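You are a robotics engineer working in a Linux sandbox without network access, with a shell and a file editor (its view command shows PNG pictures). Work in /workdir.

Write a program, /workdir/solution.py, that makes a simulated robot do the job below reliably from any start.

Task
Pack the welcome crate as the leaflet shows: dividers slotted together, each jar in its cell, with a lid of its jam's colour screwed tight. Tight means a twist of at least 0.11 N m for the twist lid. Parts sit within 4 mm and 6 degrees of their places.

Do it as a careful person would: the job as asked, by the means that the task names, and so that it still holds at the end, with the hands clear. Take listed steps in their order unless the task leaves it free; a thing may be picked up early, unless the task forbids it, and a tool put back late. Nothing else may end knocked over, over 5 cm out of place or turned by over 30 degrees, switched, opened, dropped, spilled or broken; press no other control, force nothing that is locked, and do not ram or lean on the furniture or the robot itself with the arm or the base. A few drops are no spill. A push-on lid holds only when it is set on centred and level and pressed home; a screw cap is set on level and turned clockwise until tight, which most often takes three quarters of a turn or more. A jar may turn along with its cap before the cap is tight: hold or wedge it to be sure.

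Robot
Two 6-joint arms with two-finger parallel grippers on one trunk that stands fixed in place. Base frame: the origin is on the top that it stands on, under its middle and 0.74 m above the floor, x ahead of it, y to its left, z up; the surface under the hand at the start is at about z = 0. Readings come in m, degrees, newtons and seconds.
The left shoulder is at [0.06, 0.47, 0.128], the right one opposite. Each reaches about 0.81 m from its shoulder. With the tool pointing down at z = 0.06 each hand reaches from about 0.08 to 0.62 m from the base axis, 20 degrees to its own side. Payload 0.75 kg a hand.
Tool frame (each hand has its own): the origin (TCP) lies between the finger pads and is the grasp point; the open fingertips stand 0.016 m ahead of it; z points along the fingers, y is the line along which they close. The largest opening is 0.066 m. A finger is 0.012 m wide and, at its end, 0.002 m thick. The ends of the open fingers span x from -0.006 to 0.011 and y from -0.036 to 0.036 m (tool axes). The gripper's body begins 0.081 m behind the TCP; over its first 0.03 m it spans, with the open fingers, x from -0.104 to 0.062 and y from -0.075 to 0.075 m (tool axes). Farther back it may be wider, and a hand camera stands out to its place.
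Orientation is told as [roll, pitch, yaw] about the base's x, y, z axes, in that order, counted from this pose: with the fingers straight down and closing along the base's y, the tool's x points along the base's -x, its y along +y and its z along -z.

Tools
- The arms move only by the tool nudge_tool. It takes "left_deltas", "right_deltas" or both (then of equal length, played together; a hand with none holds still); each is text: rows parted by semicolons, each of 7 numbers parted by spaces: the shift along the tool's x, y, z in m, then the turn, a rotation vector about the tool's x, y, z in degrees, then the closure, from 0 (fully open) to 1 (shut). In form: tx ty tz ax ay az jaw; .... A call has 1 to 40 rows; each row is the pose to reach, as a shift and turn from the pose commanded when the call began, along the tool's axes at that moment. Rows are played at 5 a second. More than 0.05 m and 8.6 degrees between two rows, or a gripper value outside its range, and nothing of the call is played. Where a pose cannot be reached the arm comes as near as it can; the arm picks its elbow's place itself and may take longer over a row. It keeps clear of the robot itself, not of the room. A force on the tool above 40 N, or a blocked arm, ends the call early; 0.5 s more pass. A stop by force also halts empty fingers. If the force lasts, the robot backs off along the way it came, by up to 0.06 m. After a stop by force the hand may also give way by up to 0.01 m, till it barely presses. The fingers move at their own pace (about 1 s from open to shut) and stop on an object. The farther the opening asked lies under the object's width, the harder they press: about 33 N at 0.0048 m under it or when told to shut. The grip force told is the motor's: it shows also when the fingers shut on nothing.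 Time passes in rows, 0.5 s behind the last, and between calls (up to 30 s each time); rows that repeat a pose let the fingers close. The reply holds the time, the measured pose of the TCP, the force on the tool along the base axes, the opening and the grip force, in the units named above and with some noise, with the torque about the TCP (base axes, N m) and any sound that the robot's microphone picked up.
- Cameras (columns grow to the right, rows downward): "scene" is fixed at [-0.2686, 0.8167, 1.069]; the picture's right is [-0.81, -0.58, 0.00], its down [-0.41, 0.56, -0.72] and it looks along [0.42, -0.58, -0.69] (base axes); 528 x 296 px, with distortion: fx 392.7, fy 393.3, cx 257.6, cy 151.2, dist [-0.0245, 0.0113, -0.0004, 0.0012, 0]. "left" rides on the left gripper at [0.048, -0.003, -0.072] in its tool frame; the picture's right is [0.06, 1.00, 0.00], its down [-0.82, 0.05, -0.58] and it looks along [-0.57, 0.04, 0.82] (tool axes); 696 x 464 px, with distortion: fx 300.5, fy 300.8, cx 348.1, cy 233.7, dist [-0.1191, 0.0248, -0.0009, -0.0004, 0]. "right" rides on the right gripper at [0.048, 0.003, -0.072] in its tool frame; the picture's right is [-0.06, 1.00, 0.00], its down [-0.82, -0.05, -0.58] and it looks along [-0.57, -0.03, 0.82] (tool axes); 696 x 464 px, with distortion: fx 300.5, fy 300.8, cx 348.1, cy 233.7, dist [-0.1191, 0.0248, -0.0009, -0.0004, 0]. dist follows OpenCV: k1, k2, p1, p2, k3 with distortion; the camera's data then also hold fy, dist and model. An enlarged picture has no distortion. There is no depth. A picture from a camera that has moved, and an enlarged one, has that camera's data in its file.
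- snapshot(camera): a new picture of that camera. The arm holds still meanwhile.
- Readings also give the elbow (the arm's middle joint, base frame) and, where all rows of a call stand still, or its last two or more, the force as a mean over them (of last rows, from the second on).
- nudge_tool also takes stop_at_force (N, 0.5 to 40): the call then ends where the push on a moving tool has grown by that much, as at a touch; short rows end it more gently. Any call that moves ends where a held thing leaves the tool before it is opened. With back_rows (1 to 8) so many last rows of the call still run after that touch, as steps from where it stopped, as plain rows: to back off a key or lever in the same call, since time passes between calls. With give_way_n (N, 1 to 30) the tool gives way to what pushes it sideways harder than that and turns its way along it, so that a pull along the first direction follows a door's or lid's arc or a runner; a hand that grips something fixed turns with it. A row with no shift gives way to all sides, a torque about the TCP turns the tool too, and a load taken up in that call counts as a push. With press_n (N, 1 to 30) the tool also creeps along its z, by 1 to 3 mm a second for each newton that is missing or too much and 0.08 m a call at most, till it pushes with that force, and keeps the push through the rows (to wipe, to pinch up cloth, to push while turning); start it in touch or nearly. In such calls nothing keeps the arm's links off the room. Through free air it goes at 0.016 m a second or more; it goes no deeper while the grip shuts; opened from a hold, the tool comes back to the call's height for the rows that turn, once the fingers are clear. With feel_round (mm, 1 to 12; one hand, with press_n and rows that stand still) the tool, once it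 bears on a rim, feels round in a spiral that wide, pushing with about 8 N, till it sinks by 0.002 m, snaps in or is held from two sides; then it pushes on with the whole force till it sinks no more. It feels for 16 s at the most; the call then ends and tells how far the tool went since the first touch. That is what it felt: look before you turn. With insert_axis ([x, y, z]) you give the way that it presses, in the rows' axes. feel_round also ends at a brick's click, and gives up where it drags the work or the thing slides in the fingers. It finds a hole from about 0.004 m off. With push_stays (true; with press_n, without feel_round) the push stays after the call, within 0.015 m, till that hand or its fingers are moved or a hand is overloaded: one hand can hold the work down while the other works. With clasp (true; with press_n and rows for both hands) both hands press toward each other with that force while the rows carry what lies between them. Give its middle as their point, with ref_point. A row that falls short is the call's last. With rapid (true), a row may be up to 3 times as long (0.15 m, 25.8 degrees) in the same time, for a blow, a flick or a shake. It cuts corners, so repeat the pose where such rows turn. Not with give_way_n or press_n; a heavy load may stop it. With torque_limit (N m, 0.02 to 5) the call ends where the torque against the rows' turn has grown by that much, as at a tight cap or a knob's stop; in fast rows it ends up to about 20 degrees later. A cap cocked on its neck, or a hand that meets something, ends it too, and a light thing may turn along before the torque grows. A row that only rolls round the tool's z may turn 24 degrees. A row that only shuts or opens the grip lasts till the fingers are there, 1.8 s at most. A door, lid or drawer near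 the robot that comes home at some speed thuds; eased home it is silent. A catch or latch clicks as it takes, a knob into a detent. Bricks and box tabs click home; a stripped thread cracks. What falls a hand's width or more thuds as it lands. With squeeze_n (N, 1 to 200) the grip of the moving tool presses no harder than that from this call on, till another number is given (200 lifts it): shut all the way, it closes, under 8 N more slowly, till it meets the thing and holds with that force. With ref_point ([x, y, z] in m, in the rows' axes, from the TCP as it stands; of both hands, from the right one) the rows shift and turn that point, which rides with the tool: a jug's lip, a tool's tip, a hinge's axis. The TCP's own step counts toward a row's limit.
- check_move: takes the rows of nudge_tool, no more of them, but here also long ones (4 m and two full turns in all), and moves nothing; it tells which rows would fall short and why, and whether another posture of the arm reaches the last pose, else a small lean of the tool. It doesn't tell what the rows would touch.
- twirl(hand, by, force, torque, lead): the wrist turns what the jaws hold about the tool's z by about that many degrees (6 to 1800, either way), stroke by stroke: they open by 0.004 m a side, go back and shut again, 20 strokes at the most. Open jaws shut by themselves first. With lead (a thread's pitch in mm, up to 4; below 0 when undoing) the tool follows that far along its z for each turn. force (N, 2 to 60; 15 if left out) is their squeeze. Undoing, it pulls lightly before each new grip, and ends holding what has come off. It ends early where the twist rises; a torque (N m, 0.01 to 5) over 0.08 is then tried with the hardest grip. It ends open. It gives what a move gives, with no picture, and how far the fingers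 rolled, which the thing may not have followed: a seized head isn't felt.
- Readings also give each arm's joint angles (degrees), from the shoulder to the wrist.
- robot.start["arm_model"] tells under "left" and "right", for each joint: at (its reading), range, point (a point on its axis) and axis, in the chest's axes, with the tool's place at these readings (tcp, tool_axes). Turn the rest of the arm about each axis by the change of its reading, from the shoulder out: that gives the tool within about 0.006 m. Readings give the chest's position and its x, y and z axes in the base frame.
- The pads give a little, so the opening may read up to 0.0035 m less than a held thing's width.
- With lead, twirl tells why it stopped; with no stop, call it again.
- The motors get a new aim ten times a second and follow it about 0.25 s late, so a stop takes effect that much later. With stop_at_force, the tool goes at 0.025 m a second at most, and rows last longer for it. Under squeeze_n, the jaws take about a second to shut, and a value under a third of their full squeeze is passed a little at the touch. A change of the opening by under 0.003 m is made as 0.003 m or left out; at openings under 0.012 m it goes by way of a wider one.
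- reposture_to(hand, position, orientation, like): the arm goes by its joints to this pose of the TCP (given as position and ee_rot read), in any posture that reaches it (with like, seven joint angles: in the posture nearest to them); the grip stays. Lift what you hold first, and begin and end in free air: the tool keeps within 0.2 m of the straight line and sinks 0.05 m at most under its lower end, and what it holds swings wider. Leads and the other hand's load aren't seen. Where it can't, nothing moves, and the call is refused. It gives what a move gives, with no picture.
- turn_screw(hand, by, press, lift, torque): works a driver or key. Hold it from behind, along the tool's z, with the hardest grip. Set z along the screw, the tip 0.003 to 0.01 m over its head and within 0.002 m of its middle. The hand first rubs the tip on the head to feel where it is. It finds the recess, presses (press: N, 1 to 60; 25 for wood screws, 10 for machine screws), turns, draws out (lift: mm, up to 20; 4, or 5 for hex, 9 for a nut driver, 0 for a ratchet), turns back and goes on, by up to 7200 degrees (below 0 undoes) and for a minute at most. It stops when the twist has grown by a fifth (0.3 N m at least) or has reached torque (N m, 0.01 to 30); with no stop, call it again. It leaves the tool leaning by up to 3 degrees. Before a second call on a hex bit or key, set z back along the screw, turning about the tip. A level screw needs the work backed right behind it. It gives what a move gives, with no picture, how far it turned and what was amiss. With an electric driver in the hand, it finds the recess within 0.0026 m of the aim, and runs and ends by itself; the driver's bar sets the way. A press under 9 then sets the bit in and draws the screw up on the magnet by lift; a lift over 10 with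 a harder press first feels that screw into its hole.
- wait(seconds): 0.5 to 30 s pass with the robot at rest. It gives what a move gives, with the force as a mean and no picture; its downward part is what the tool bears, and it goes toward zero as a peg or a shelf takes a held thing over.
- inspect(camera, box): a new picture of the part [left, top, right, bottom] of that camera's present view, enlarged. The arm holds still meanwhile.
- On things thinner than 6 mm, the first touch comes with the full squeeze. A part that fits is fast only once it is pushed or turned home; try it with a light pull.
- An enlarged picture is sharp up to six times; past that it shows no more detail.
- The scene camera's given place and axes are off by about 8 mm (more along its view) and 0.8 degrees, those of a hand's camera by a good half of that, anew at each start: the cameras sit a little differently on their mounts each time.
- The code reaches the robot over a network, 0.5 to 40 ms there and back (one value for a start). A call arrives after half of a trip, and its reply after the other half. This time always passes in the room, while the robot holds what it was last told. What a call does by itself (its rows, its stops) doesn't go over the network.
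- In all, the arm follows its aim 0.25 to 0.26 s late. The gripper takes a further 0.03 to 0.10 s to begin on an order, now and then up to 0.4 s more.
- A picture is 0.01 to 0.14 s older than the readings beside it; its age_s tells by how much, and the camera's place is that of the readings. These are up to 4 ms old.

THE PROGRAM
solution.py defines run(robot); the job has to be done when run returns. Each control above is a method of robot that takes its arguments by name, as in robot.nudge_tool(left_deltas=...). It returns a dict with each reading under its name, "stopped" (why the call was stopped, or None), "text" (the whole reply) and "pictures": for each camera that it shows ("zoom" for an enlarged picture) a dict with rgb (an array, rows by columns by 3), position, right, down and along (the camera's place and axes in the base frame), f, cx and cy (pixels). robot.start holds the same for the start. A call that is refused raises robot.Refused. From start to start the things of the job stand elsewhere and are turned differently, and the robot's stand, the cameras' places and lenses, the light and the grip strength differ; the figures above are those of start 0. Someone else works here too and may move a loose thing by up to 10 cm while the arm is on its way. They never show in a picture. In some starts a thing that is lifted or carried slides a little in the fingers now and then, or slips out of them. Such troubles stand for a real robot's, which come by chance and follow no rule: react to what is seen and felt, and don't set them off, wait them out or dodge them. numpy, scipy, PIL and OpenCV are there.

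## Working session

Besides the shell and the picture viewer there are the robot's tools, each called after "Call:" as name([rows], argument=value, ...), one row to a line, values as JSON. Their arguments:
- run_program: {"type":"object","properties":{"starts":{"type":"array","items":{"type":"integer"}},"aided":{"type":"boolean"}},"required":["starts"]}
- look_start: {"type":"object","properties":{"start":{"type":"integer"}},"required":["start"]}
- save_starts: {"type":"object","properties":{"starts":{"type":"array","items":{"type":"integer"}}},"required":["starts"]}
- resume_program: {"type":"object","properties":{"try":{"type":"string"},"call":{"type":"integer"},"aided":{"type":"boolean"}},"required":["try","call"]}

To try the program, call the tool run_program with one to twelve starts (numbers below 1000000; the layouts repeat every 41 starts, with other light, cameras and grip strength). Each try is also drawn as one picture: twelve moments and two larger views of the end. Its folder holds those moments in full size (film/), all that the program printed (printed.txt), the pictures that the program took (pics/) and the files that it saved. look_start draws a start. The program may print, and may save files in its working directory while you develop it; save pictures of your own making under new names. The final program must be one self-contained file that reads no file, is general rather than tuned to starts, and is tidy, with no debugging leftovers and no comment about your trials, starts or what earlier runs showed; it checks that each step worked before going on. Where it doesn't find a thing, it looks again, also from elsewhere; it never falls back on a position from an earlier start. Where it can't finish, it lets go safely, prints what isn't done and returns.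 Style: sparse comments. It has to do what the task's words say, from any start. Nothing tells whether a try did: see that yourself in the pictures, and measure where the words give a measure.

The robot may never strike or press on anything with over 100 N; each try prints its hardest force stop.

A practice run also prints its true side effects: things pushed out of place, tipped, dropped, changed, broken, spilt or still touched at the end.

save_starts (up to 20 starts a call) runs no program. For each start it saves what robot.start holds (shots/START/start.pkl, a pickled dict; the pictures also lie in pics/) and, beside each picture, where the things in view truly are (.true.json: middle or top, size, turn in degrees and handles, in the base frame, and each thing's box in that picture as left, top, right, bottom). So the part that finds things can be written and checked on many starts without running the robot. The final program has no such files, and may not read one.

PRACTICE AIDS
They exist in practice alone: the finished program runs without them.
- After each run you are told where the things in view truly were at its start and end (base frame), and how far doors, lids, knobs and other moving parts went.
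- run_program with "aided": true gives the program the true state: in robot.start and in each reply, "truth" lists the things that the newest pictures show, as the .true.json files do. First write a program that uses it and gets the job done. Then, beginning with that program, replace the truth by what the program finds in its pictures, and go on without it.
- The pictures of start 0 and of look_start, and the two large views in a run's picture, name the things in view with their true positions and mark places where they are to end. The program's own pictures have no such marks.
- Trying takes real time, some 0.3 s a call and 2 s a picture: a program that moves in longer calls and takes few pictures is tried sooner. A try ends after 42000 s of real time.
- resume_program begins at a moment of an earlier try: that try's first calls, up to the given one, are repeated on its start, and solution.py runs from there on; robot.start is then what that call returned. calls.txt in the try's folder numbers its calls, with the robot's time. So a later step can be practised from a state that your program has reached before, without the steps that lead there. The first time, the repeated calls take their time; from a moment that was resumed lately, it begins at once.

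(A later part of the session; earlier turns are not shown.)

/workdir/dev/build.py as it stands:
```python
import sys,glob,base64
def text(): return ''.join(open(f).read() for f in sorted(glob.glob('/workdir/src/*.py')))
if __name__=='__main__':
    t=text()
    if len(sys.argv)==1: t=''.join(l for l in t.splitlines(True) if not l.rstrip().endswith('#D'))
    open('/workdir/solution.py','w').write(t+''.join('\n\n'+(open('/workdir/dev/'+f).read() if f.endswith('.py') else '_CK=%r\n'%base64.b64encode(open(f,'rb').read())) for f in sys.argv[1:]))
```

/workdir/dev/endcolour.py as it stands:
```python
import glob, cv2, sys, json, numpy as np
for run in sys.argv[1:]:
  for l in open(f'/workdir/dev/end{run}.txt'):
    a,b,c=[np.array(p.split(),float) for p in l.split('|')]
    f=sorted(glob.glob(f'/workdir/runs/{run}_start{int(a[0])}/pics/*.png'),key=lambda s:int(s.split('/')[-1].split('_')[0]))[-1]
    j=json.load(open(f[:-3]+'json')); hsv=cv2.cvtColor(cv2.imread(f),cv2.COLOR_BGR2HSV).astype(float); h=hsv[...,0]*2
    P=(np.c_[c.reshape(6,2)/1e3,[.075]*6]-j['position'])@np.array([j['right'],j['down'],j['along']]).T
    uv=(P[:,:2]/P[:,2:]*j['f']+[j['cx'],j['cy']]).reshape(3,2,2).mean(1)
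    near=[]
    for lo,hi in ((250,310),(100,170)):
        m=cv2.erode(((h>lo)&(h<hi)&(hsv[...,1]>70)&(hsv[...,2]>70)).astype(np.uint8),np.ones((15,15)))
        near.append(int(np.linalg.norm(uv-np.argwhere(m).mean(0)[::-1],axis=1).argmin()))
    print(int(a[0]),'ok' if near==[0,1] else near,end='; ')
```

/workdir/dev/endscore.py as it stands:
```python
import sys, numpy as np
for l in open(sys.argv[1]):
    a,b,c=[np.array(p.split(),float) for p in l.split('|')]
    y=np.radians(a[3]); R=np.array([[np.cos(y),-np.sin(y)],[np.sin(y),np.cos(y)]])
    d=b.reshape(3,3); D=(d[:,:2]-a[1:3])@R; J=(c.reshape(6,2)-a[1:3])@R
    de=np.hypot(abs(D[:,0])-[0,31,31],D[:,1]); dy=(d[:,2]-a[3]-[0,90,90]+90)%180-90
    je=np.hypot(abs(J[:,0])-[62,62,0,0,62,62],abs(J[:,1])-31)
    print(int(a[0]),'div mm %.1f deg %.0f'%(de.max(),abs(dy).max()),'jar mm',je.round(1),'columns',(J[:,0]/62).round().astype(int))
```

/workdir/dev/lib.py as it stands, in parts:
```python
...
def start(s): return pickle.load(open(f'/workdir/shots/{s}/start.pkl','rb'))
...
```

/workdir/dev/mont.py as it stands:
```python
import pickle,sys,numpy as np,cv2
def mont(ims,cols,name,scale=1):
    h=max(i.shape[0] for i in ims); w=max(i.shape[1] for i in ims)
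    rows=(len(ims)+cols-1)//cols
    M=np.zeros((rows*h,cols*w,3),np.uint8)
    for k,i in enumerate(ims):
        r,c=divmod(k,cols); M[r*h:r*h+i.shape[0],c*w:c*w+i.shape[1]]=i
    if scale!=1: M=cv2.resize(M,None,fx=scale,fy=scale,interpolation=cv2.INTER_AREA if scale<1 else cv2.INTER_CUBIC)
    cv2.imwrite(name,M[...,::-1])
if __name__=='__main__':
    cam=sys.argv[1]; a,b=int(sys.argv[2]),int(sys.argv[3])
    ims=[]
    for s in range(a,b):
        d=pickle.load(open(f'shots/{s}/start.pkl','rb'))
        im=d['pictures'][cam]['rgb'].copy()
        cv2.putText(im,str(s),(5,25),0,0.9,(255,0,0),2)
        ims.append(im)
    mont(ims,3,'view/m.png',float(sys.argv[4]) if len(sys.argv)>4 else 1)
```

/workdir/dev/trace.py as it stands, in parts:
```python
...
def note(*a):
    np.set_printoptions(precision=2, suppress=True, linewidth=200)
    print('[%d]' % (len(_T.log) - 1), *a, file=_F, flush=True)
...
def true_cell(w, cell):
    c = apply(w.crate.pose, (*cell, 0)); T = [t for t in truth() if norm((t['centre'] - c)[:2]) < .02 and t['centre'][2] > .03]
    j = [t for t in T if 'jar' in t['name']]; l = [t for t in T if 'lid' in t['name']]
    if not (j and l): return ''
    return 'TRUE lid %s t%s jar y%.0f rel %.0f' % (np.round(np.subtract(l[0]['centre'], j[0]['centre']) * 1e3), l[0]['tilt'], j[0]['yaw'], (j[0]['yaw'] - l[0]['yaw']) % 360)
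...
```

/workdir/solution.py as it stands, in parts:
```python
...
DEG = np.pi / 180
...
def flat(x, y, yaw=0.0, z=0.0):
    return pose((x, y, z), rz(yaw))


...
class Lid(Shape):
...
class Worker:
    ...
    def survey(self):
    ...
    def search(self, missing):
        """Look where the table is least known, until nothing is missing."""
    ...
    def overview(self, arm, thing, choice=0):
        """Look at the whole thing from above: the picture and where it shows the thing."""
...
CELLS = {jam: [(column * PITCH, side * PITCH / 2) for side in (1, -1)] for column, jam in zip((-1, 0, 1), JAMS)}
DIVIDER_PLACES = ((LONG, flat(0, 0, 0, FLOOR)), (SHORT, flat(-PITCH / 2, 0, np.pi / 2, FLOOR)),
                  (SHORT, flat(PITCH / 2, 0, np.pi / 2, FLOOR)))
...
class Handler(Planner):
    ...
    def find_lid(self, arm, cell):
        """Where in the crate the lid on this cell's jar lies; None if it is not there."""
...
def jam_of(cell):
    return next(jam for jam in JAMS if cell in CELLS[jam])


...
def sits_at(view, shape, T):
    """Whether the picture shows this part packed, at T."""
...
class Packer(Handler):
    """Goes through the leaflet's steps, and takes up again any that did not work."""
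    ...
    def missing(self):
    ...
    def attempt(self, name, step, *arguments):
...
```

Call:
run_program(starts=[235,236,237,238,239,240,241,242,243,244,245,246])

```text
start 235: the program ran to its end; ended at 1103 s after 839 calls; force stops 0; side effects: none; picture: runs/065_start235/film.png
truly, at the start (base frame, m): welcome crate middle [0.343, -0.052, 0.023], turned -179.0 degrees; long divider middle [0.594, -0.225, 0.027], turned -63.0 degrees; short divider middle [0.558, -0.243, 0.027], turned -63.0 degrees; short divider middle [0.522, -0.261, 0.027], turned -63.0 degrees; small damson jam jar middle [0.167, -0.14, 0.033], turned -133.0 degrees; small damson jam jar middle [0.259, 0.284, 0.033], turned -160.0 degrees; small gooseberry jam jar middle [0.173, -0.013, 0.033], turned -50.0 degrees; small gooseberry jam jar middle [0.377, 0.172, 0.033], turned 21.0 degrees; small marmalade jar middle [0.446, 0.263, 0.033], turned 97.0 degrees; small marmalade jar middle [0.166, 0.161, 0.033], turned -12.0 degrees; twist lid middle [0.333, -0.391, 0.006], turned -66.0 degrees; twist lid middle [0.271, -0.305, 0.006], turned -133.0 degrees; twist lid middle [0.422, -0.45, 0.006], turned -59.0 degrees; twist lid middle [0.334, -0.21, 0.006], turned 27.0 degrees; twist lid middle [0.129, -0.267, 0.006], turned -71.0 degrees; twist lid middle [0.235, -0.472, 0.006], turned 100.0 degrees
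truly, at the end (base frame, m): welcome crate middle [0.343, -0.055, 0.023], turned -179.0 degrees; long divider middle [0.342, -0.056, 0.025], turned 1.0 degrees; short divider middle [0.373, -0.055, 0.025], turned 92.0 degrees; short divider middle [0.311, -0.056, 0.025], turned 91.0 degrees; small damson jam jar middle [0.404, -0.088, 0.039], turned 172.0 degrees; small damson jam jar middle [0.404, -0.022, 0.039], turned -81.0 degrees; small gooseberry jam jar middle [0.342, -0.088, 0.039], turned -86.0 degrees; small gooseberry jam jar middle [0.342, -0.026, 0.039], turned 135.0 degrees; small marmalade jar middle [0.28, -0.086, 0.039], turned -126.0 degrees; small marmalade jar middle [0.279, -0.026, 0.039], turned 88.0 degrees; twist lid middle [0.404, -0.088, 0.069], turned 159.0 degrees; twist lid middle [0.404, -0.022, 0.069], turned -12.0 degrees; twist lid middle [0.342, -0.088, 0.069], turned -150.0 degrees; twist lid middle [0.342, -0.026, 0.069], turned -117.0 degrees; twist lid middle [0.279, -0.026, 0.069], turned 119.0 degrees; twist lid middle [0.28, -0.086, 0.069], turned -7.0 degrees
The crate is packed.

start 236: the program ran to its end; ended at 1187 s after 902 calls; force stops 0; side effects: none; picture: runs/065_start236/film.png
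truly, at the start (base frame, m): welcome crate middle [0.337, -0.069, 0.023], turned -87.0 degrees; long divider middle [0.446, -0.338, 0.027], turned -95.0 degrees; short divider middle [0.406, -0.335, 0.027], turned -95.0 degrees; short divider middle [0.367, -0.331, 0.027], turned -95.0 degrees; small damson jam jar middle [0.081, 0.234, 0.033], turned 141.0 degrees; small damson jam jar middle [0.48, 0.114, 0.033], turned -33.0 degrees; small gooseberry jam jar middle [0.4, 0.454, 0.033], turned -162.0 degrees; small gooseberry jam jar middle [0.238, 0.122, 0.033], turned 144.0 degrees; small marmalade jar middle [0.366, 0.101, 0.033], turned -5.0 degrees; small marmalade jar middle [0.475, 0.024, 0.033], turned 54.0 degrees; twist lid middle [0.301, -0.36, 0.006], turned 169.0 degrees; twist lid middle [0.36, -0.226, 0.006], turned -105.0 degrees; twist lid middle [0.225, -0.375, 0.006], turned 95.0 degrees; twist lid middle [0.141, -0.037, 0.006], turned -14.0 degrees; twist lid middle [0.275, -0.217, 0.006], turned -88.0 degrees; twist lid middle [0.498, -0.187, 0.006], turned -133.0 degrees
truly, at the end (base frame, m): welcome crate middle [0.254, -0.02, 0.023], turned -87.0 degrees; long divider middle [0.253, -0.021, 0.025], turned -87.0 degrees; short divider middle [0.252, 0.011, 0.025], turned -179.0 degrees; short divider middle [0.255, -0.052, 0.025], turned -177.0 degrees; small damson jam jar middle [0.221, 0.039, 0.039], turned 10.0 degrees; small damson jam jar middle [0.283, 0.044, 0.039], turned -83.0 degrees; small gooseberry jam jar middle [0.285, -0.018, 0.039], turned -97.0 degrees; small gooseberry jam jar middle [0.224, -0.022, 0.039], turned 102.0 degrees; small marmalade jar middle [0.227, -0.083, 0.039], turned -52.0 degrees; small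 marmalade jar middle [0.288, -0.079, 0.039], turned 7.0 degrees; twist lid middle [0.221, 0.039, 0.069], turned 53.0 degrees; twist lid middle [0.283, 0.044, 0.069], turned 104.0 degrees; twist lid middle [0.224, -0.022, 0.069], turned -44.0 degrees; twist lid middle [0.285, -0.018, 0.069], turned -116.0 degrees; twist lid middle [0.227, -0.083, 0.069], turned 136.0 degrees; twist lid middle [0.288, -0.079, 0.069], turned 69.0 degrees
gooseberry jar: the gooseberry jar does not show where it was
The crate is packed.

start 237: the program ran to its end; ended at 318 s after 178 calls; force stops 0; side effects: none; picture: runs/065_start237/film.png
truly, at the start (base frame, m): welcome crate middle [0.257, 0.237, 0.023], turned -85.0 degrees; long divider middle [0.526, -0.208, 0.027], turned -57.0 degrees; short divider middle [0.493, -0.23, 0.027], turned -57.0 degrees; short divider middle [0.459, -0.252, 0.027], turned -57.0 degrees; small damson jam jar middle [0.09, 0.202, 0.033], turned 8.0 degrees; small damson jam jar middle [0.332, 0.401, 0.033], turned 28.0 degrees; small gooseberry jam jar middle [0.201, 0.447, 0.033], turned -17.0 degrees; small gooseberry jam jar middle [0.432, 0.082, 0.033], turned -152.0 degrees; small marmalade jar middle [0.434, 0.462, 0.033], turned 128.0 degrees; small marmalade jar middle [0.422, 0.248, 0.033], turned -13.0 degrees; twist lid middle [0.203, -0.26, 0.006], turned 36.0 degrees; twist lid middle [0.128, -0.039, 0.006], turned 145.0 degrees; twist lid middle [0.268, 0.059, 0.006], turned -54.0 degrees; twist lid middle [0.034, -0.174, 0.006], turned 74.0 degrees; twist lid middle [0.284, -0.142, 0.006], turned -40.0 degrees; twist lid middle [0.392, -0.028, 0.006], turned 91.0 degrees
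truly, at the end (base frame, m): welcome crate middle [0.255, 0.04, 0.023], turned -40.0 degrees; long divider middle [0.388, -0.003, 0.037], turned -45.0 degrees; short divider middle [0.492, -0.23, 0.027], turned -57.0 degrees; short divider middle [0.458, -0.252, 0.027], turned -57.0 degrees; small damson jam jar middle [0.09, 0.202, 0.033], turned 8.0 degrees; small damson jam jar middle [0.332, 0.401, 0.033], turned 28.0 degrees; small gooseberry jam jar middle [0.201, 0.447, 0.033], turned -17.0 degrees; small gooseberry jam jar middle [0.432, 0.082, 0.033], turned -152.0 degrees; small marmalade jar middle [0.434, 0.462, 0.033], turned 128.0 degrees; small marmalade jar middle [0.422, 0.248, 0.033], turned -13.0 degrees; twist lid middle [0.203, -0.26, 0.006], turned 36.0 degrees; twist lid middle [0.128, -0.039, 0.006], turned 145.0 degrees; twist lid middle [0.293, 0.497, 0.006], turned 21.0 degrees; twist lid middle [0.034, -0.174, 0.006], turned 74.0 degrees; twist lid middle [0.284, -0.142, 0.006], turned -40.0 degrees; twist lid middle [0.392, -0.028, 0.006], turned 91.0 degrees
long divider: it slipped out of the fingers
long divider: a divider has been dropped
long divider: a divider has been dropped
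long divider: a divider has been dropped
long divider: a divider has been dropped
long divider: a divider has been dropped
long divider: a divider has been dropped
long divider: a divider has been dropped
long divider: a divider has been dropped
long divider: a divider has been dropped
Not done: long divider, short divider, short divider, damson jar, damson jar, gooseberry jar, gooseberry jar, marmalade jar, marmalade jar, damson lid, damson lid, gooseberry lid, gooseberry lid, marmalade lid, marmalade lid, centring the jars

start 238: the program ran to its end; ended at 1520 s after 1111 calls; force stops 10, the hardest at 40 N; side effects: none; picture: runs/065_start238/film.png
truly, at the start (base frame, m): welcome crate middle [0.293, 0.059, 0.023], turned 25.0 degrees; long divider middle [0.5, -0.181, 0.027], turned -86.0 degrees; short divider middle [0.46, -0.184, 0.027], turned -86.0 degrees; short divider middle [0.42, -0.186, 0.027], turned -86.0 degrees; small damson jam jar middle [0.124, 0.288, 0.033], turned 69.0 degrees; small damson jam jar middle [0.381, 0.441, 0.033], turned -76.0 degrees; small gooseberry jam jar middle [0.299, 0.426, 0.033], turned 119.0 degrees; small gooseberry jam jar middle [0.277, 0.525, 0.033], turned -51.0 degrees; small marmalade jar middle [0.366, 0.206, 0.033], turned -173.0 degrees; small marmalade jar middle [0.299, 0.287, 0.033], turned 120.0 degrees; twist lid middle [0.08, -0.303, 0.006], turned -1.0 degrees; twist lid middle [0.198, -0.12, 0.006], turned 84.0 degrees; twist lid middle [0.125, 0.157, 0.006], turned -20.0 degrees; twist lid middle [0.272, -0.208, 0.006], turned 5.0 degrees; twist lid middle [0.08, -0.083, 0.006], turned 86.0 degrees; twist lid middle [0.134, -0.22, 0.006], turned -54.0 degrees
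truly, at the end (base frame, m): welcome crate middle [0.271, -0.004, 0.023], turned -6.0 degrees; long divider middle [0.27, -0.004, 0.025], turned 174.0 degrees; short divider middle [0.239, -0.001, 0.025], turned -96.0 degrees; short divider middle [0.301, -0.007, 0.025], turned 84.0 degrees; small damson jam jar middle [0.207, -0.03, 0.039], turned 71.0 degrees; small damson jam jar middle [0.214, 0.033, 0.039], turned 159.0 degrees; small gooseberry jam jar middle [0.272, 0.027, 0.039], turned 20.0 degrees; small gooseberry jam jar middle [0.269, -0.036, 0.039], turned 114.0 degrees; small marmalade jar middle [0.336, 0.021, 0.039], turned 174.0 degrees; small marmalade jar middle [0.33, -0.042, 0.039], turned 74.0 degrees; twist lid middle [0.207, -0.03, 0.069], turned -161.0 degrees; twist lid middle [0.214, 0.033, 0.069], turned -116.0 degrees; twist lid middle [0.272, 0.027, 0.069], turned -155.0 degrees; twist lid middle [0.269, -0.036, 0.069], turned -122.0 degrees; twist lid middle [0.336, 0.021, 0.069], turned -32.0 degrees; twist lid middle [0.33, -0.042, 0.069], turned 147.0 degrees
gooseberry jar: it slipped out of the fingers
tightening the lid: the lid would not go tight
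The crate is packed.

start 239: the program ran to its end; ended at 1573 s after 1148 calls; force stops 1, the hardest at 40 N; side effects: none; picture: runs/065_start239/film.png
truly, at the start (base frame, m): welcome crate middle [0.336, 0.003, 0.023], turned -104.0 degrees; long divider middle [0.554, -0.184, 0.027], turned -86.0 degrees; short divider middle [0.514, -0.187, 0.027], turned -86.0 degrees; short divider middle [0.474, -0.19, 0.027], turned -86.0 degrees; small damson jam jar middle [0.391, 0.397, 0.033], turned 12.0 degrees; small damson jam jar middle [0.367, 0.201, 0.033], turned 14.0 degrees; small gooseberry jam jar middle [0.209, 0.529, 0.033], turned -170.0 degrees; small gooseberry jam jar middle [0.214, 0.256, 0.033], turned -104.0 degrees; small marmalade jar middle [0.447, 0.172, 0.033], turned -100.0 degrees; small marmalade jar middle [0.128, 0.275, 0.033], turned -55.0 degrees; twist lid middle [0.444, -0.324, 0.006], turned -42.0 degrees; twist lid middle [0.164, -0.298, 0.006], turned 8.0 degrees; twist lid middle [0.155, -0.037, 0.006], turned -93.0 degrees; twist lid middle [0.251, -0.266, 0.006], turned -32.0 degrees; twist lid middle [0.078, 0.11, 0.006], turned -90.0 degrees; twist lid middle [0.302, -0.189, 0.006], turned 101.0 degrees
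truly, at the end (base frame, m): welcome crate middle [0.297, -0.002, 0.023], turned -179.0 degrees; long divider middle [0.297, -0.003, 0.025], turned -179.0 degrees; short divider middle [0.266, -0.003, 0.025], turned 89.0 degrees; short divider middle [0.328, -0.002, 0.025], turned 91.0 degrees; small damson jam jar middle [0.234, 0.028, 0.039], turned -60.0 degrees; small damson jam jar middle [0.235, -0.035, 0.039], turned -21.0 degrees; small gooseberry jam jar middle [0.295, 0.029, 0.039], turned 85.0 degrees; small gooseberry jam jar middle [0.3, -0.034, 0.039], turned -3.0 degrees; small marmalade jar middle [0.358, 0.03, 0.039], turned -133.0 degrees; small marmalade jar middle [0.358, -0.032, 0.039], turned -95.0 degrees; twist lid middle [0.234, 0.028, 0.069], turned -146.0 degrees; twist lid middle [0.235, -0.035, 0.069], turned -148.0 degrees; twist lid middle [0.295, 0.029, 0.069], turned 47.0 degrees; twist lid middle [0.3, -0.034, 0.069], turned -164.0 degrees; twist lid middle [0.358, 0.03, 0.069], turned 146.0 degrees; twist lid middle [0.358, -0.032, 0.069], turned -45.0 degrees
short divider: the divider did not go home
gooseberry jar: the jar has been moved
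marmalade jar: it slipped out of the fingers
The crate is packed.

start 240: the program ran to its end; ended at 1107 s after 845 calls; force stops 1, the hardest at 40 N; side effects: none; picture: runs/065_start240/film.png
truly, at the start (base frame, m): welcome crate middle [0.353, -0.019, 0.023], turned 57.0 degrees; long divider middle [0.514, -0.223, 0.027], turned -84.0 degrees; short divider middle [0.475, -0.227, 0.027], turned -84.0 degrees; short divider middle [0.435, -0.231, 0.027], turned -84.0 degrees; small damson jam jar middle [0.176, 0.107, 0.033], turned 67.0 degrees; small damson jam jar middle [0.394, 0.308, 0.033], turned -133.0 degrees; small gooseberry jam jar middle [0.385, 0.477, 0.033], turned -24.0 degrees; small gooseberry jam jar middle [0.304, 0.215, 0.033], turned -131.0 degrees; small marmalade jar middle [0.426, 0.172, 0.033], turned -126.0 degrees; small marmalade jar middle [0.123, 0.221, 0.033], turned 5.0 degrees; twist lid middle [0.331, -0.369, 0.006], turned -115.0 degrees; twist lid middle [0.215, -0.265, 0.006], turned 94.0 degrees; twist lid middle [0.052, -0.158, 0.006], turned -15.0 degrees; twist lid middle [0.139, -0.358, 0.006], turned 102.0 degrees; twist lid middle [0.19, -0.136, 0.006], turned 166.0 degrees; twist lid middle [0.068, 0.121, 0.006], turned -34.0 degrees
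truly, at the end (base frame, m): welcome crate middle [0.259, -0.011, 0.023], turned -2.0 degrees; long divider middle [0.259, -0.01, 0.025], turned 178.0 degrees; short divider middle [0.228, -0.01, 0.025], turned -92.0 degrees; short divider middle [0.29, -0.012, 0.025], turned -91.0 degrees; small damson jam jar middle [0.197, -0.039, 0.039], turned 56.0 degrees; small damson jam jar middle [0.198, 0.023, 0.039], turned 175.0 degrees; small gooseberry jam jar middle [0.26, 0.021, 0.039], turned -93.0 degrees; small gooseberry jam jar middle [0.259, -0.041, 0.039], turned -52.0 degrees; small marmalade jar middle [0.322, 0.018, 0.039], turned -146.0 degrees; small marmalade jar middle [0.321, -0.045, 0.039], turned 16.0 degrees; twist lid middle [0.198, 0.023, 0.069], turned 160.0 degrees; twist lid middle [0.197, -0.039, 0.069], turned -27.0 degrees; twist lid middle [0.26, 0.021, 0.069], turned -166.0 degrees; twist lid middle [0.259, -0.041, 0.069], turned -41.0 degrees; twist lid middle [0.321, -0.045, 0.069], turned 24.0 degrees; twist lid middle [0.322, 0.018, 0.069], turned -165.0 degrees
long divider: the crate has been moved
The crate is packed.

start 241: the program ran to its end; ended at 1233 s after 886 calls; force stops 1, the hardest at 40 N; side effects: none; picture: runs/065_start241/film.png
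truly, at the start (base frame, m): welcome crate middle [0.342, 0.019, 0.023], turned 4.0 degrees; long divider middle [0.486, -0.267, 0.027], turned -109.0 degrees; short divider middle [0.448, -0.254, 0.027], turned -109.0 degrees; short divider middle [0.41, -0.241, 0.027], turned -109.0 degrees; small damson jam jar middle [0.215, -0.108, 0.033], turned -6.0 degrees; small damson jam jar middle [0.332, 0.417, 0.033], turned 173.0 degrees; small gooseberry jam jar middle [0.135, 0.335, 0.033], turned 124.0 degrees; small gooseberry jam jar middle [0.305, 0.217, 0.033], turned -140.0 degrees; small marmalade jar middle [0.4, 0.27, 0.033], turned 103.0 degrees; small marmalade jar middle [0.2, 0.223, 0.033], turned 179.0 degrees; twist lid middle [0.33, -0.119, 0.006], turned 14.0 degrees; twist lid middle [0.271, -0.328, 0.006], turned -8.0 degrees; twist lid middle [0.254, -0.209, 0.006], turned 49.0 degrees; twist lid middle [0.108, -0.207, 0.006], turned -114.0 degrees; twist lid middle [0.155, 0.101, 0.006], turned 165.0 degrees; twist lid middle [0.688, -0.099, 0.006], turned -11.0 degrees
truly, at the end (base frame, m): welcome crate middle [0.294, 0.004, 0.023], turned 3.0 degrees; long divider middle [0.293, 0.004, 0.025], turned -177.0 degrees; short divider middle [0.263, 0.002, 0.025], turned -87.0 degrees; short divider middle [0.324, 0.006, 0.025], turned 94.0 degrees; small damson jam jar middle [0.234, -0.032, 0.039], turned -11.0 degrees; small damson jam jar middle [0.231, 0.032, 0.039], turned 108.0 degrees; small gooseberry jam jar middle [0.295, -0.028, 0.039], turned 1.0 degrees; small gooseberry jam jar middle [0.29, 0.034, 0.039], turned -164.0 degrees; small marmalade jar middle [0.354, 0.039, 0.039], turned 74.0 degrees; small marmalade jar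 middle [0.358, -0.025, 0.039], turned -19.0 degrees; twist lid middle [0.231, 0.032, 0.069], turned -131.0 degrees; twist lid middle [0.234, -0.032, 0.069], turned -123.0 degrees; twist lid middle [0.29, 0.034, 0.069], turned -92.0 degrees; twist lid middle [0.295, -0.028, 0.069], turned 89.0 degrees; twist lid middle [0.354, 0.039, 0.069], turned 44.0 degrees; twist lid middle [0.358, -0.025, 0.069], turned -68.0 degrees
damson jar: the jar has been moved
The crate is packed.

start 242: the program ran to its end; ended at 1113 s after 861 calls; force stops 0; side effects: none; picture: runs/065_start242/film.png
truly, at the start (base frame, m): welcome crate middle [0.437, -0.065, 0.023], turned -5.0 degrees; long divider middle [0.451, -0.36, 0.027], turned -58.0 degrees; short divider middle [0.417, -0.381, 0.027], turned -58.0 degrees; short divider middle [0.383, -0.402, 0.027], turned -58.0 degrees; small damson jam jar middle [0.259, -0.101, 0.033], turned -70.0 degrees; small damson jam jar middle [0.233, 0.062, 0.033], turned -71.0 degrees; small gooseberry jam jar middle [0.43, 0.16, 0.033], turned -114.0 degrees; small gooseberry jam jar middle [0.56, 0.255, 0.033], turned 99.0 degrees; small marmalade jar middle [0.335, 0.128, 0.033], turned -172.0 degrees; small marmalade jar middle [0.169, 0.375, 0.033], turned -121.0 degrees; twist lid middle [0.428, -0.192, 0.006], turned -44.0 degrees; twist lid middle [0.293, -0.471, 0.006], turned -43.0 degrees; twist lid middle [0.122, -0.329, 0.006], turned 69.0 degrees; twist lid middle [0.302, -0.217, 0.006], turned -140.0 degrees; twist lid middle [0.256, -0.304, 0.006], turned 78.0 degrees; twist lid middle [0.115, -0.015, 0.006], turned -72.0 degrees
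truly, at the end (base frame, m): welcome crate middle [0.256, -0.056, 0.023], turned -6.0 degrees; long divider middle [0.256, -0.056, 0.025], turned -6.0 degrees; short divider middle [0.225, -0.053, 0.025], turned 84.0 degrees; short divider middle [0.287, -0.059, 0.025], turned 84.0 degrees; small damson jam jar middle [0.192, -0.082, 0.039], turned -80.0 degrees; small damson jam jar middle [0.198, -0.02, 0.039], turned -90.0 degrees; small gooseberry jam jar middle [0.252, -0.087, 0.039], turned -178.0 degrees; small gooseberry jam jar middle [0.258, -0.025, 0.039], turned 37.0 degrees; small marmalade jar middle [0.321, -0.032, 0.039], turned -63.0 degrees; small marmalade jar middle [0.316, -0.095, 0.039], turned 10.0 degrees; twist lid middle [0.192, -0.082, 0.069], turned -175.0 degrees; twist lid middle [0.198, -0.02, 0.069], turned -126.0 degrees; twist lid middle [0.258, -0.025, 0.069], turned -82.0 degrees; twist lid middle [0.252, -0.087, 0.069], turned 73.0 degrees; twist lid middle [0.316, -0.095, 0.069], turned -64.0 degrees; twist lid middle [0.321, -0.032, 0.069], turned -170.0 degrees
The crate is packed.

start 243: the program ran to its end; ended at 1319 s after 982 calls; force stops 0; side effects: none; picture: runs/065_start243/film.png
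truly, at the start (base frame, m): welcome crate middle [0.235, 0.154, 0.023], turned 28.0 degrees; long divider middle [0.398, -0.025, 0.027], turned -89.0 degrees; short divider middle [0.358, -0.026, 0.027], turned -89.0 degrees; short divider middle [0.318, -0.026, 0.027], turned -89.0 degrees; small damson jam jar middle [0.512, 0.4, 0.033], turned 75.0 degrees; small damson jam jar middle [0.273, 0.456, 0.033], turned 48.0 degrees; small gooseberry jam jar middle [0.367, 0.401, 0.033], turned 45.0 degrees; small gooseberry jam jar middle [0.137, 0.334, 0.033], turned -171.0 degrees; small marmalade jar middle [0.458, 0.189, 0.033], turned 24.0 degrees; small marmalade jar middle [0.266, 0.338, 0.033], turned 151.0 degrees; twist lid middle [0.073, 0.092, 0.006], turned 11.0 degrees; twist lid middle [0.546, -0.087, 0.006], turned 56.0 degrees; twist lid middle [0.453, -0.172, 0.006], turned -169.0 degrees; twist lid middle [0.274, -0.224, 0.006], turned -93.0 degrees; twist lid middle [0.286, -0.369, 0.006], turned -50.0 degrees; twist lid middle [0.089, -0.226, 0.006], turned -8.0 degrees
truly, at the end (base frame, m): welcome crate middle [0.211, 0.044, 0.023], turned 72.0 degrees; long divider middle [0.211, 0.045, 0.025], turned -108.0 degrees; short divider middle [0.221, 0.074, 0.025], turned -19.0 degrees; short divider middle [0.201, 0.016, 0.025], turned -18.0 degrees; small damson jam jar middle [0.201, 0.113, 0.039], turned 12.0 degrees; small damson jam jar middle [0.259, 0.095, 0.039], turned -43.0 degrees; small gooseberry jam jar middle [0.241, 0.034, 0.039], turned -32.0 degrees; small gooseberry jam jar middle [0.179, 0.054, 0.039], turned 135.0 degrees; small marmalade jar middle [0.22, -0.023, 0.039], turned -40.0 degrees; small marmalade jar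 middle [0.163, -0.005, 0.039], turned 91.0 degrees; twist lid middle [0.259, 0.095, 0.069], turned 4.0 degrees; twist lid middle [0.201, 0.113, 0.069], turned -44.0 degrees; twist lid middle [0.241, 0.034, 0.069], turned 52.0 degrees; twist lid middle [0.179, 0.054, 0.069], turned 126.0 degrees; twist lid middle [0.22, -0.023, 0.069], turned -168.0 degrees; twist lid middle [0.163, -0.005, 0.069], turned 123.0 degrees
marmalade jar: the jar has been moved
The crate is packed.

start 244: the program ran to its end; ended at 1170 s after 889 calls; force stops 0; side effects: none; picture: runs/065_start244/film.png
truly, at the start (base frame, m): welcome crate middle [0.317, -0.058, 0.023], turned -97.0 degrees; long divider middle [0.525, -0.262, 0.027], turned -62.0 degrees; short divider middle [0.49, -0.281, 0.027], turned -62.0 degrees; short divider middle [0.454, -0.3, 0.027], turned -62.0 degrees; small damson jam jar middle [0.375, 0.108, 0.033], turned -56.0 degrees; small damson jam jar middle [0.484, 0.179, 0.033], turned 86.0 degrees; small gooseberry jam jar middle [0.203, 0.275, 0.033], turned -113.0 degrees; small gooseberry jam jar middle [0.334, 0.195, 0.033], turned 103.0 degrees; small marmalade jar middle [0.45, -0.035, 0.033], turned -92.0 degrees; small marmalade jar middle [0.193, 0.107, 0.033], turned 25.0 degrees; twist lid middle [0.241, -0.434, 0.006], turned -88.0 degrees; twist lid middle [0.312, -0.463, 0.006], turned -96.0 degrees; twist lid middle [0.126, -0.045, 0.006], turned 156.0 degrees; twist lid middle [0.155, -0.239, 0.006], turned 120.0 degrees; twist lid middle [0.171, -0.358, 0.006], turned 122.0 degrees; twist lid middle [0.371, -0.225, 0.006], turned 113.0 degrees
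truly, at the end (base frame, m): welcome crate middle [0.313, -0.062, 0.023], turned -97.0 degrees; long divider middle [0.313, -0.062, 0.025], turned 83.0 degrees; short divider middle [0.317, -0.031, 0.025], turned -10.0 degrees; short divider middle [0.309, -0.093, 0.025], turned -8.0 degrees; small damson jam jar middle [0.288, 0.003, 0.039], turned -84.0 degrees; small damson jam jar middle [0.351, -0.005, 0.039], turned -92.0 degrees; small gooseberry jam jar middle [0.283, -0.059, 0.039], turned 71.0 degrees; small gooseberry jam jar middle [0.345, -0.066, 0.039], turned -135.0 degrees; small marmalade jar middle [0.275, -0.12, 0.039], turned -92.0 degrees; small marmalade jar middle [0.336, -0.129, 0.039], turned -15.0 degrees; twist lid middle [0.288, 0.003, 0.069], turned 160.0 degrees; twist lid middle [0.351, -0.005, 0.069], turned 147.0 degrees; twist lid middle [0.345, -0.066, 0.069], turned 21.0 degrees; twist lid middle [0.283, -0.059, 0.069], turned -22.0 degrees; twist lid middle [0.336, -0.129, 0.069], turned -29.0 degrees; twist lid middle [0.275, -0.12, 0.069], turned -36.0 degrees
The crate is packed.

start 245: the program ran to its end; ended at 1155 s after 881 calls; force stops 0; side effects: none; picture: runs/065_start245/film.png
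truly, at the start (base frame, m): welcome crate middle [0.29, -0.099, 0.023], turned 80.0 degrees; long divider middle [0.581, -0.308, 0.027], turned -51.0 degrees; short divider middle [0.55, -0.333, 0.027], turned -51.0 degrees; short divider middle [0.519, -0.359, 0.027], turned -51.0 degrees; small damson jam jar middle [0.471, 0.025, 0.033], turned 153.0 degrees; small damson jam jar middle [0.148, 0.339, 0.033], turned 68.0 degrees; small gooseberry jam jar middle [0.37, 0.201, 0.033], turned 61.0 degrees; small gooseberry jam jar middle [0.113, 0.041, 0.033], turned -57.0 degrees; small marmalade jar middle [0.239, 0.339, 0.033], turned -109.0 degrees; small marmalade jar middle [0.356, 0.417, 0.033], turned -140.0 degrees; twist lid middle [0.476, -0.199, 0.006], turned 71.0 degrees; twist lid middle [0.255, -0.279, 0.006], turned 125.0 degrees; twist lid middle [0.434, -0.461, 0.006], turned -112.0 degrees; twist lid middle [0.47, -0.093, 0.006], turned -170.0 degrees; twist lid middle [0.322, -0.438, 0.006], turned 23.0 degrees; twist lid middle [0.159, -0.173, 0.006], turned -15.0 degrees
truly, at the end (base frame, m): welcome crate middle [0.287, -0.097, 0.023], turned 80.0 degrees; long divider middle [0.287, -0.097, 0.025], turned 80.0 degrees; short divider middle [0.292, -0.066, 0.025], turned -10.0 degrees; short divider middle [0.282, -0.127, 0.025], turned -12.0 degrees; small damson jam jar middle [0.268, -0.033, 0.039], turned 114.0 degrees; small damson jam jar middle [0.328, -0.042, 0.039], turned -98.0 degrees; small gooseberry jam jar middle [0.256, -0.091, 0.039], turned 159.0 degrees; small gooseberry jam jar middle [0.317, -0.104, 0.039], turned -96.0 degrees; small marmalade jar middle [0.244, -0.153, 0.039], turned -9.0 degrees; small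 marmalade jar middle [0.307, -0.163, 0.039], turned 90.0 degrees; twist lid middle [0.328, -0.042, 0.069], turned -89.0 degrees; twist lid middle [0.268, -0.033, 0.069], turned -13.0 degrees; twist lid middle [0.317, -0.104, 0.069], turned 152.0 degrees; twist lid middle [0.256, -0.091, 0.069], turned 57.0 degrees; twist lid middle [0.244, -0.153, 0.069], turned -81.0 degrees; twist lid middle [0.307, -0.163, 0.069], turned -145.0 degrees
The crate is packed.

start 246: the program ran to its end; ended at 1211 s after 888 calls; force stops 0; side effects: none; picture: runs/065_start246/film.png
truly, at the start (base frame, m): welcome crate middle [0.311, -0.047, 0.023], turned -90.0 degrees; long divider middle [0.475, -0.341, 0.027], turned -120.0 degrees; short divider middle [0.44, -0.321, 0.027], turned -120.0 degrees; short divider middle [0.406, -0.301, 0.027], turned -120.0 degrees; small damson jam jar middle [0.429, 0.14, 0.033], turned -2.0 degrees; small damson jam jar middle [0.064, 0.159, 0.033], turned -18.0 degrees; small gooseberry jam jar middle [0.293, 0.218, 0.033], turned -13.0 degrees; small gooseberry jam jar middle [0.365, 0.404, 0.033], turned -49.0 degrees; small marmalade jar middle [0.456, 0.273, 0.033], turned 74.0 degrees; small marmalade jar middle [0.146, 0.279, 0.033], turned -87.0 degrees; twist lid middle [0.269, -0.264, 0.006], turned -151.0 degrees; twist lid middle [0.086, -0.319, 0.006], turned -24.0 degrees; twist lid middle [0.184, -0.332, 0.006], turned 131.0 degrees; twist lid middle [0.275, -0.407, 0.006], turned -84.0 degrees; twist lid middle [0.111, -0.03, 0.006], turned 168.0 degrees; twist lid middle [0.335, -0.484, 0.006], turned -179.0 degrees
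truly, at the end (base frame, m): welcome crate middle [0.232, -0.03, 0.023], turned -91.0 degrees; long divider middle [0.232, -0.03, 0.025], turned -91.0 degrees; short divider middle [0.232, 0.001, 0.025], turned 179.0 degrees; short divider middle [0.231, -0.061, 0.025], turned -180.0 degrees; small damson jam jar middle [0.264, 0.032, 0.039], turned -30.0 degrees; small damson jam jar middle [0.202, 0.032, 0.039], turned -16.0 degrees; small gooseberry jam jar middle [0.201, -0.032, 0.039], turned -52.0 degrees; small gooseberry jam jar middle [0.262, -0.032, 0.039], turned -1.0 degrees; small marmalade jar middle [0.263, -0.092, 0.039], turned -149.0 degrees; small marmalade jar middle [0.2, -0.092, 0.039], turned 17.0 degrees; twist lid middle [0.202, 0.032, 0.069], turned 86.0 degrees; twist lid middle [0.264, 0.032, 0.069], turned 168.0 degrees; twist lid middle [0.201, -0.032, 0.069], turned 3.0 degrees; twist lid middle [0.262, -0.032, 0.069], turned 178.0 degrees; twist lid middle [0.263, -0.092, 0.069], turned 49.0 degrees; twist lid middle [0.2, -0.092, 0.069], turned 96.0 degrees
marmalade jar: the fingers missed the jar
The crate is packed.
```

```bash
cd /workdir
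cat > dev/end065.txt <<'EOF'
235 343 -55 -179 | 342 -56 1 373 -55 92 311 -56 91 | 404 -88 404 -22 342 -88 342 -26 280 -86 279 -26
236 254 -20 -87 | 253 -21 -87 252 11 -179 255 -52 -177 | 221 39 283 44 285 -18 224 -22 227 -83 288 -79
238 271 -4 -6 | 270 -4 174 239 -1 -96 301 -7 84 | 207 -30 214 33 272 27 269 -36 336 21 330 -42
239 297 -2 -179 | 297 -3 -179 266 -3 89 328 -2 91 | 234 28 235 -35 295 29 300 -34 358 30 358 -32
240 259 -11 -2 | 259 -10 178 228 -10 -92 290 -12 -91 | 197 -39 198 23 260 21 259 -41 322 18 321 -45
241 294 4 3 | 293 4 -177 263 2 -87 324 6 94 | 234 -32 231 32 295 -28 290 34 354 39 358 -25
242 256 -56 -6 | 256 -56 -6 225 -53 84 287 -59 84 | 192 -82 198 -20 252 -87 258 -25 321 -32 316 -95
243 211 44 72 | 211 45 -108 221 74 -19 201 16 -18 | 201 113 259 95 241 34 179 54 220 -23 163 -5
244 313 -62 -97 | 313 -62 83 317 -31 -10 309 -93 -8 | 288 3 351 -5 283 -59 345 -66 275 -120 336 -129
245 287 -97 80 | 287 -97 80 292 -66 -10 282 -127 -12 | 268 -33 328 -42 256 -91 317 -104 244 -153 307 -163
246 232 -30 -91 | 232 -30 -91 232 1 179 231 -61 -180 | 264 32 202 32 201 -32 262 -32 263 -92 200 -92
EOF
python dev/endscore.py dev/end065.txt; python dev/endcolour.py 065; grep -n -i "stop" runs/065_start238/calls.txt | head -20; grep -n -i stop runs/065_start237/calls.txt | head; ls runs/065_start238; cat dev/z3.py
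```

```text
235 div mm 1.4 deg 1 jar mm [3.4 1.  2.5 2.  1.9 1.7] columns [-1 -1  0  0  1  1]
236 div mm 1.4 deg 2 jar mm [1.8 1.4 0.4 1.  0.9 1.3] columns [-1 -1  0  0  1  1]
238 div mm 1.2 deg 0 jar mm [1.9 1.5 2.2 1.7 0.7 0.9] columns [-1 -1  0  0  1  1]
239 div mm 1.0 deg 2 jar mm [0.5 1.1 1.5 2.7 0.5 1.5] columns [ 1  1  0  0 -1 -1]
240 div mm 1.0 deg 1 jar mm [1.3 0.9 1.  1.5 0.2 1.4] columns [-1 -1  0  0  1  1]
241 div mm 1.0 deg 1 jar mm [1.8 0.6 1.2 2.6 0.8 1.4] columns [-1 -1  0  0  1  1]
242 div mm 0.3 deg 0 jar mm [1.9 1.4 0.8 1.3 0.4 2.3] columns [-1 -1  0  0  1  1]
243 div mm 1.5 deg 1 jar mm [0.6 1.7 0.7 2.6 2.  0.7] columns [ 1  1  0  0 -1 -1]
244 div mm 0.3 deg 3 jar mm [1.8 0.8 1.1 1.3 0.4 1.7] columns [-1 -1  0  0  1  1]
245 div mm 0.7 deg 2 jar mm [2.6 0.7 0.8 1.7 1.7 0.5] columns [ 1  1  0  0 -1 -1]
246 div mm 0.5 deg 1 jar mm [0.6 0.5 2.5 1.8 1.2 0.6] columns [-1 -1  0  0  1  1]
235 ok; 236 ok; 238 ok; 239 ok; 240 ok; 241 ok; 242 ok; 243 ok; 244 ok; 245 ok; 246 ok; calls.txt
film
film.png
pics
printed.txt
solution.py
import cv2,glob,numpy as np,os,sys
from mont import mont
run,a,b,cols,sc=sys.argv[1],int(sys.argv[2]),int(sys.argv[3]),int(sys.argv[4]),float(sys.argv[5])
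fs=sorted((f for f in glob.glob(f'/workdir/runs/{run}/pics/*.png') if not os.path.basename(f).startswith('000_')),key=lambda f:int(os.path.basename(f).split('_')[0]))
calls=[l.split() for l in open(f'/workdir/runs/{run}/calls.txt') if 'snapshot' in l]
ims=[]
for f,c in zip(fs,calls[-len(fs):]):
    if a<=int(c[0])<=b:
        im=cv2.imread(f)[...,::-1].copy(); cv2.putText(im,f'{c[0]} {c[1]}s '+os.path.basename(f)[:-4],(5,35),0,1.2,(255,255,0),2); ims.append(im)
mont(ims,cols,'/workdir/view/'+(sys.argv[6] if len(sys.argv)>6 else 'm')+'.png',sc); print(len(ims))
```

View /workdir/runs/065_start237/film.png

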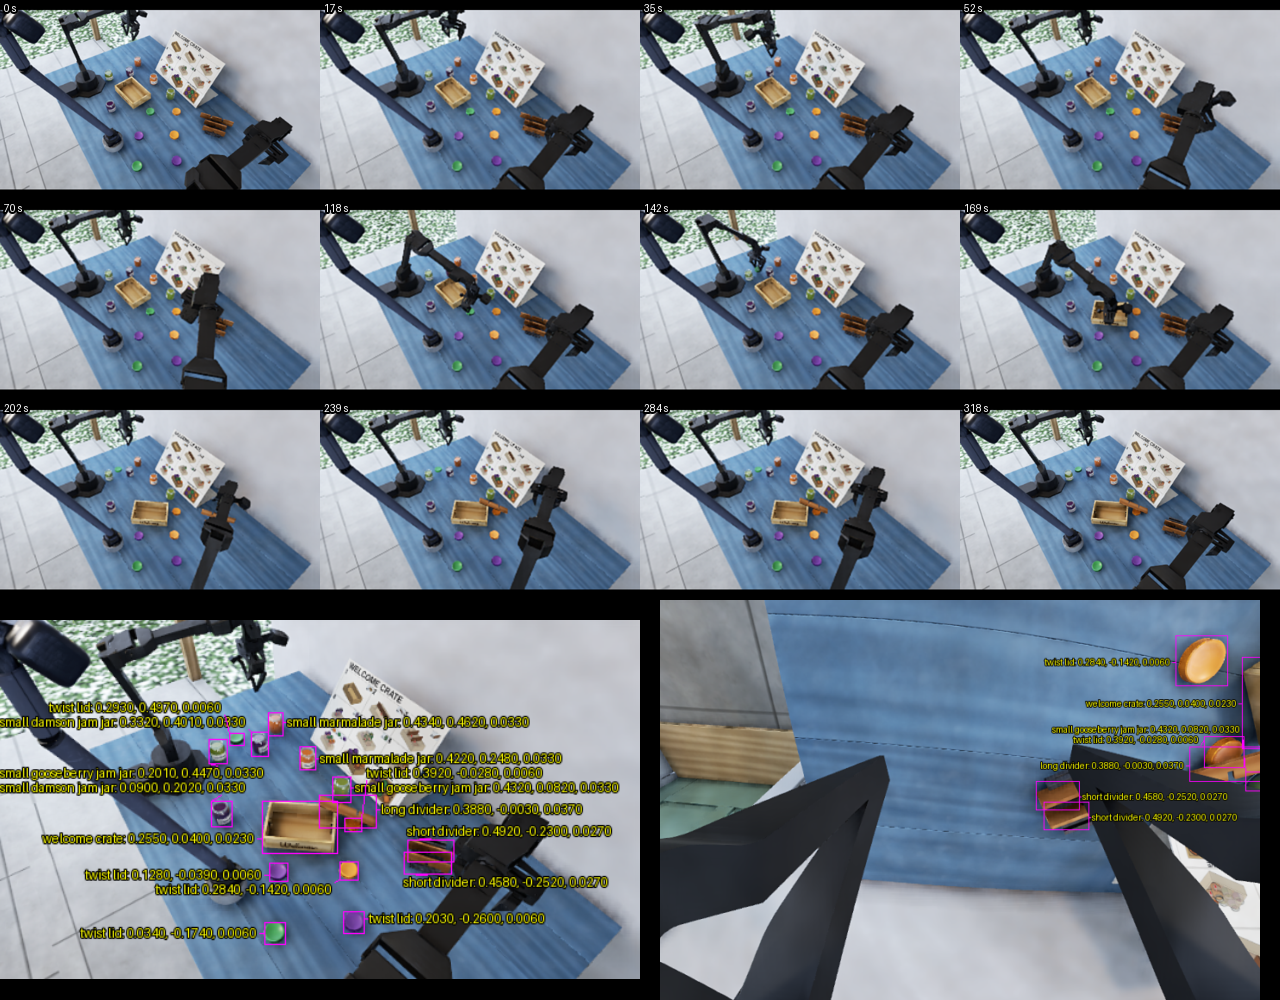

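```bash
cd /workdir; cat > dev/r10.py <<'EOF'
def run(robot):
    robot.start['pictures'] = {c: robot.snapshot(camera=c)['pictures'][c] for c in ('left', 'right')}
    w = Packer(robot)
    cells = sum(CELLS.values(), [])
    w.contents.dividers = [p for _, p in DIVIDER_PLACES]; w.stock.holds.clear()
    w.contents.jars = list(cells); w.contents.lids = list(cells)
    w.survey(); w.search(lambda: [n for n in w.missing() if n == "crate"])
    view, crate = w.overview(w.arms[0], w.crate)
    if not any(sits_at(view, Lid("damson"), crate @ flat(*c)) for c in CELLS["damson"]):
        w.crate.pose = w.crate.pose @ flat(0, 0, np.pi)
    for cell in cells:
        arm = w.arms[1]
        centre = w.find_lid(arm, cell)
        before = true_cell(w, cell)
        note("=====", cell, before)
        ok = w.attempt("probe", w.tighten, arm, centre, 260 * DEG)
        w.find_lid(arm, cell)
        print(jam_of(cell), cell, ok, before, '->', true_cell(w, cell))
EOF
python dev/build.py r10.py trace.py; tail -2 runs/065_start238/calls.txt; grep -n reposture runs/065_start238/calls.txt | awk '{printf "%s ", $1}'
```

```text
1110 1518.8 s nudge_tool
1111 1519.5 s reposture_to
1:1 3:3 4:4 6:6 26:26 61:61 66:66 80:80 85:85 296:296 316:316 427:427 555:555 676:676 687:687 706:706 714:714 733:733 746:746 748:748 787:787 803:803 861:861 876:876 935:935 1026:1026 1081:1081 1091:1091 1111:1111 
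```

Call:
resume_program(try="065_start238", call=1111, aided=true)

```text
start 238: the program ran to its end; ended at 1934 s after 314 calls; force stops 19, the hardest at 40 N; side effects: none; picture: runs/066_start238/film.png
truly, at the start (base frame, m): welcome crate middle [0.293, 0.059, 0.023], turned 25.0 degrees; long divider middle [0.5, -0.181, 0.027], turned -86.0 degrees; short divider middle [0.46, -0.184, 0.027], turned -86.0 degrees; short divider middle [0.42, -0.186, 0.027], turned -86.0 degrees; small damson jam jar middle [0.124, 0.288, 0.033], turned 69.0 degrees; small damson jam jar middle [0.381, 0.441, 0.033], turned -76.0 degrees; small gooseberry jam jar middle [0.299, 0.426, 0.033], turned 119.0 degrees; small gooseberry jam jar middle [0.277, 0.525, 0.033], turned -51.0 degrees; small marmalade jar middle [0.366, 0.206, 0.033], turned -173.0 degrees; small marmalade jar middle [0.299, 0.287, 0.033], turned 120.0 degrees; twist lid middle [0.08, -0.303, 0.006], turned -1.0 degrees; twist lid middle [0.198, -0.12, 0.006], turned 84.0 degrees; twist lid middle [0.125, 0.157, 0.006], turned -20.0 degrees; twist lid middle [0.272, -0.208, 0.006], turned 5.0 degrees; twist lid middle [0.08, -0.083, 0.006], turned 86.0 degrees; twist lid middle [0.134, -0.22, 0.006], turned -54.0 degrees
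truly, at the end (base frame, m): welcome crate middle [0.27, -0.004, 0.023], turned -6.0 degrees; long divider middle [0.27, -0.005, 0.025], turned 174.0 degrees; short divider middle [0.239, -0.001, 0.025], turned -97.0 degrees; short divider middle [0.3, -0.008, 0.025], turned 84.0 degrees; small damson jam jar middle [0.206, -0.03, 0.039], turned 62.0 degrees; small damson jam jar middle [0.214, 0.03, 0.039], turned 141.0 degrees; small gooseberry jam jar middle [0.272, 0.025, 0.039], turned 7.0 degrees; small gooseberry jam jar middle [0.268, -0.037, 0.039], turned 106.0 degrees; small marmalade jar middle [0.335, 0.019, 0.039], turned 160.0 degrees; small marmalade jar middle [0.329, -0.043, 0.039], turned 65.0 degrees; twist lid middle [0.206, -0.03, 0.069], turned -171.0 degrees; twist lid middle [0.214, 0.03, 0.069], turned -135.0 degrees; twist lid middle [0.272, 0.025, 0.069], turned -168.0 degrees; twist lid middle [0.268, -0.037, 0.069], turned -130.0 degrees; twist lid middle [0.335, 0.019, 0.069], turned -46.0 degrees; twist lid middle [0.329, -0.043, 0.069], turned 139.0 degrees
damson (-0.062, 0.031) True TRUE lid [ 0.  0. 30.] t0 jar y159 rel 275 -> TRUE lid [ 0.  0. 30.] t0 jar y141 rel 275
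damson (-0.062, -0.031) True TRUE lid [ 0.  0. 30.] t0 jar y71 rel 232 -> TRUE lid [ 0.  0. 30.] t0 jar y62 rel 232
gooseberry (0.0, 0.031) True TRUE lid [ 0.  0. 30.] t0 jar y20 rel 175 -> TRUE lid [ 0.  0. 30.] t0 jar y7 rel 175
gooseberry (0.0, -0.031) True TRUE lid [ 0.  0. 30.] t0 jar y114 rel 236 -> TRUE lid [ 0.  0. 30.] t0 jar y106 rel 236
marmalade (0.062, 0.031) True TRUE lid [ 0.  0. 30.] t0 jar y174 rel 206 -> TRUE lid [ 0.  0. 30.] t0 jar y160 rel 206
marmalade (0.062, -0.031) True TRUE lid [ 0.  0. 30.] t0 jar y73 rel 286 -> TRUE lid [ 0.  0. 30.] t0 jar y65 rel 286
```

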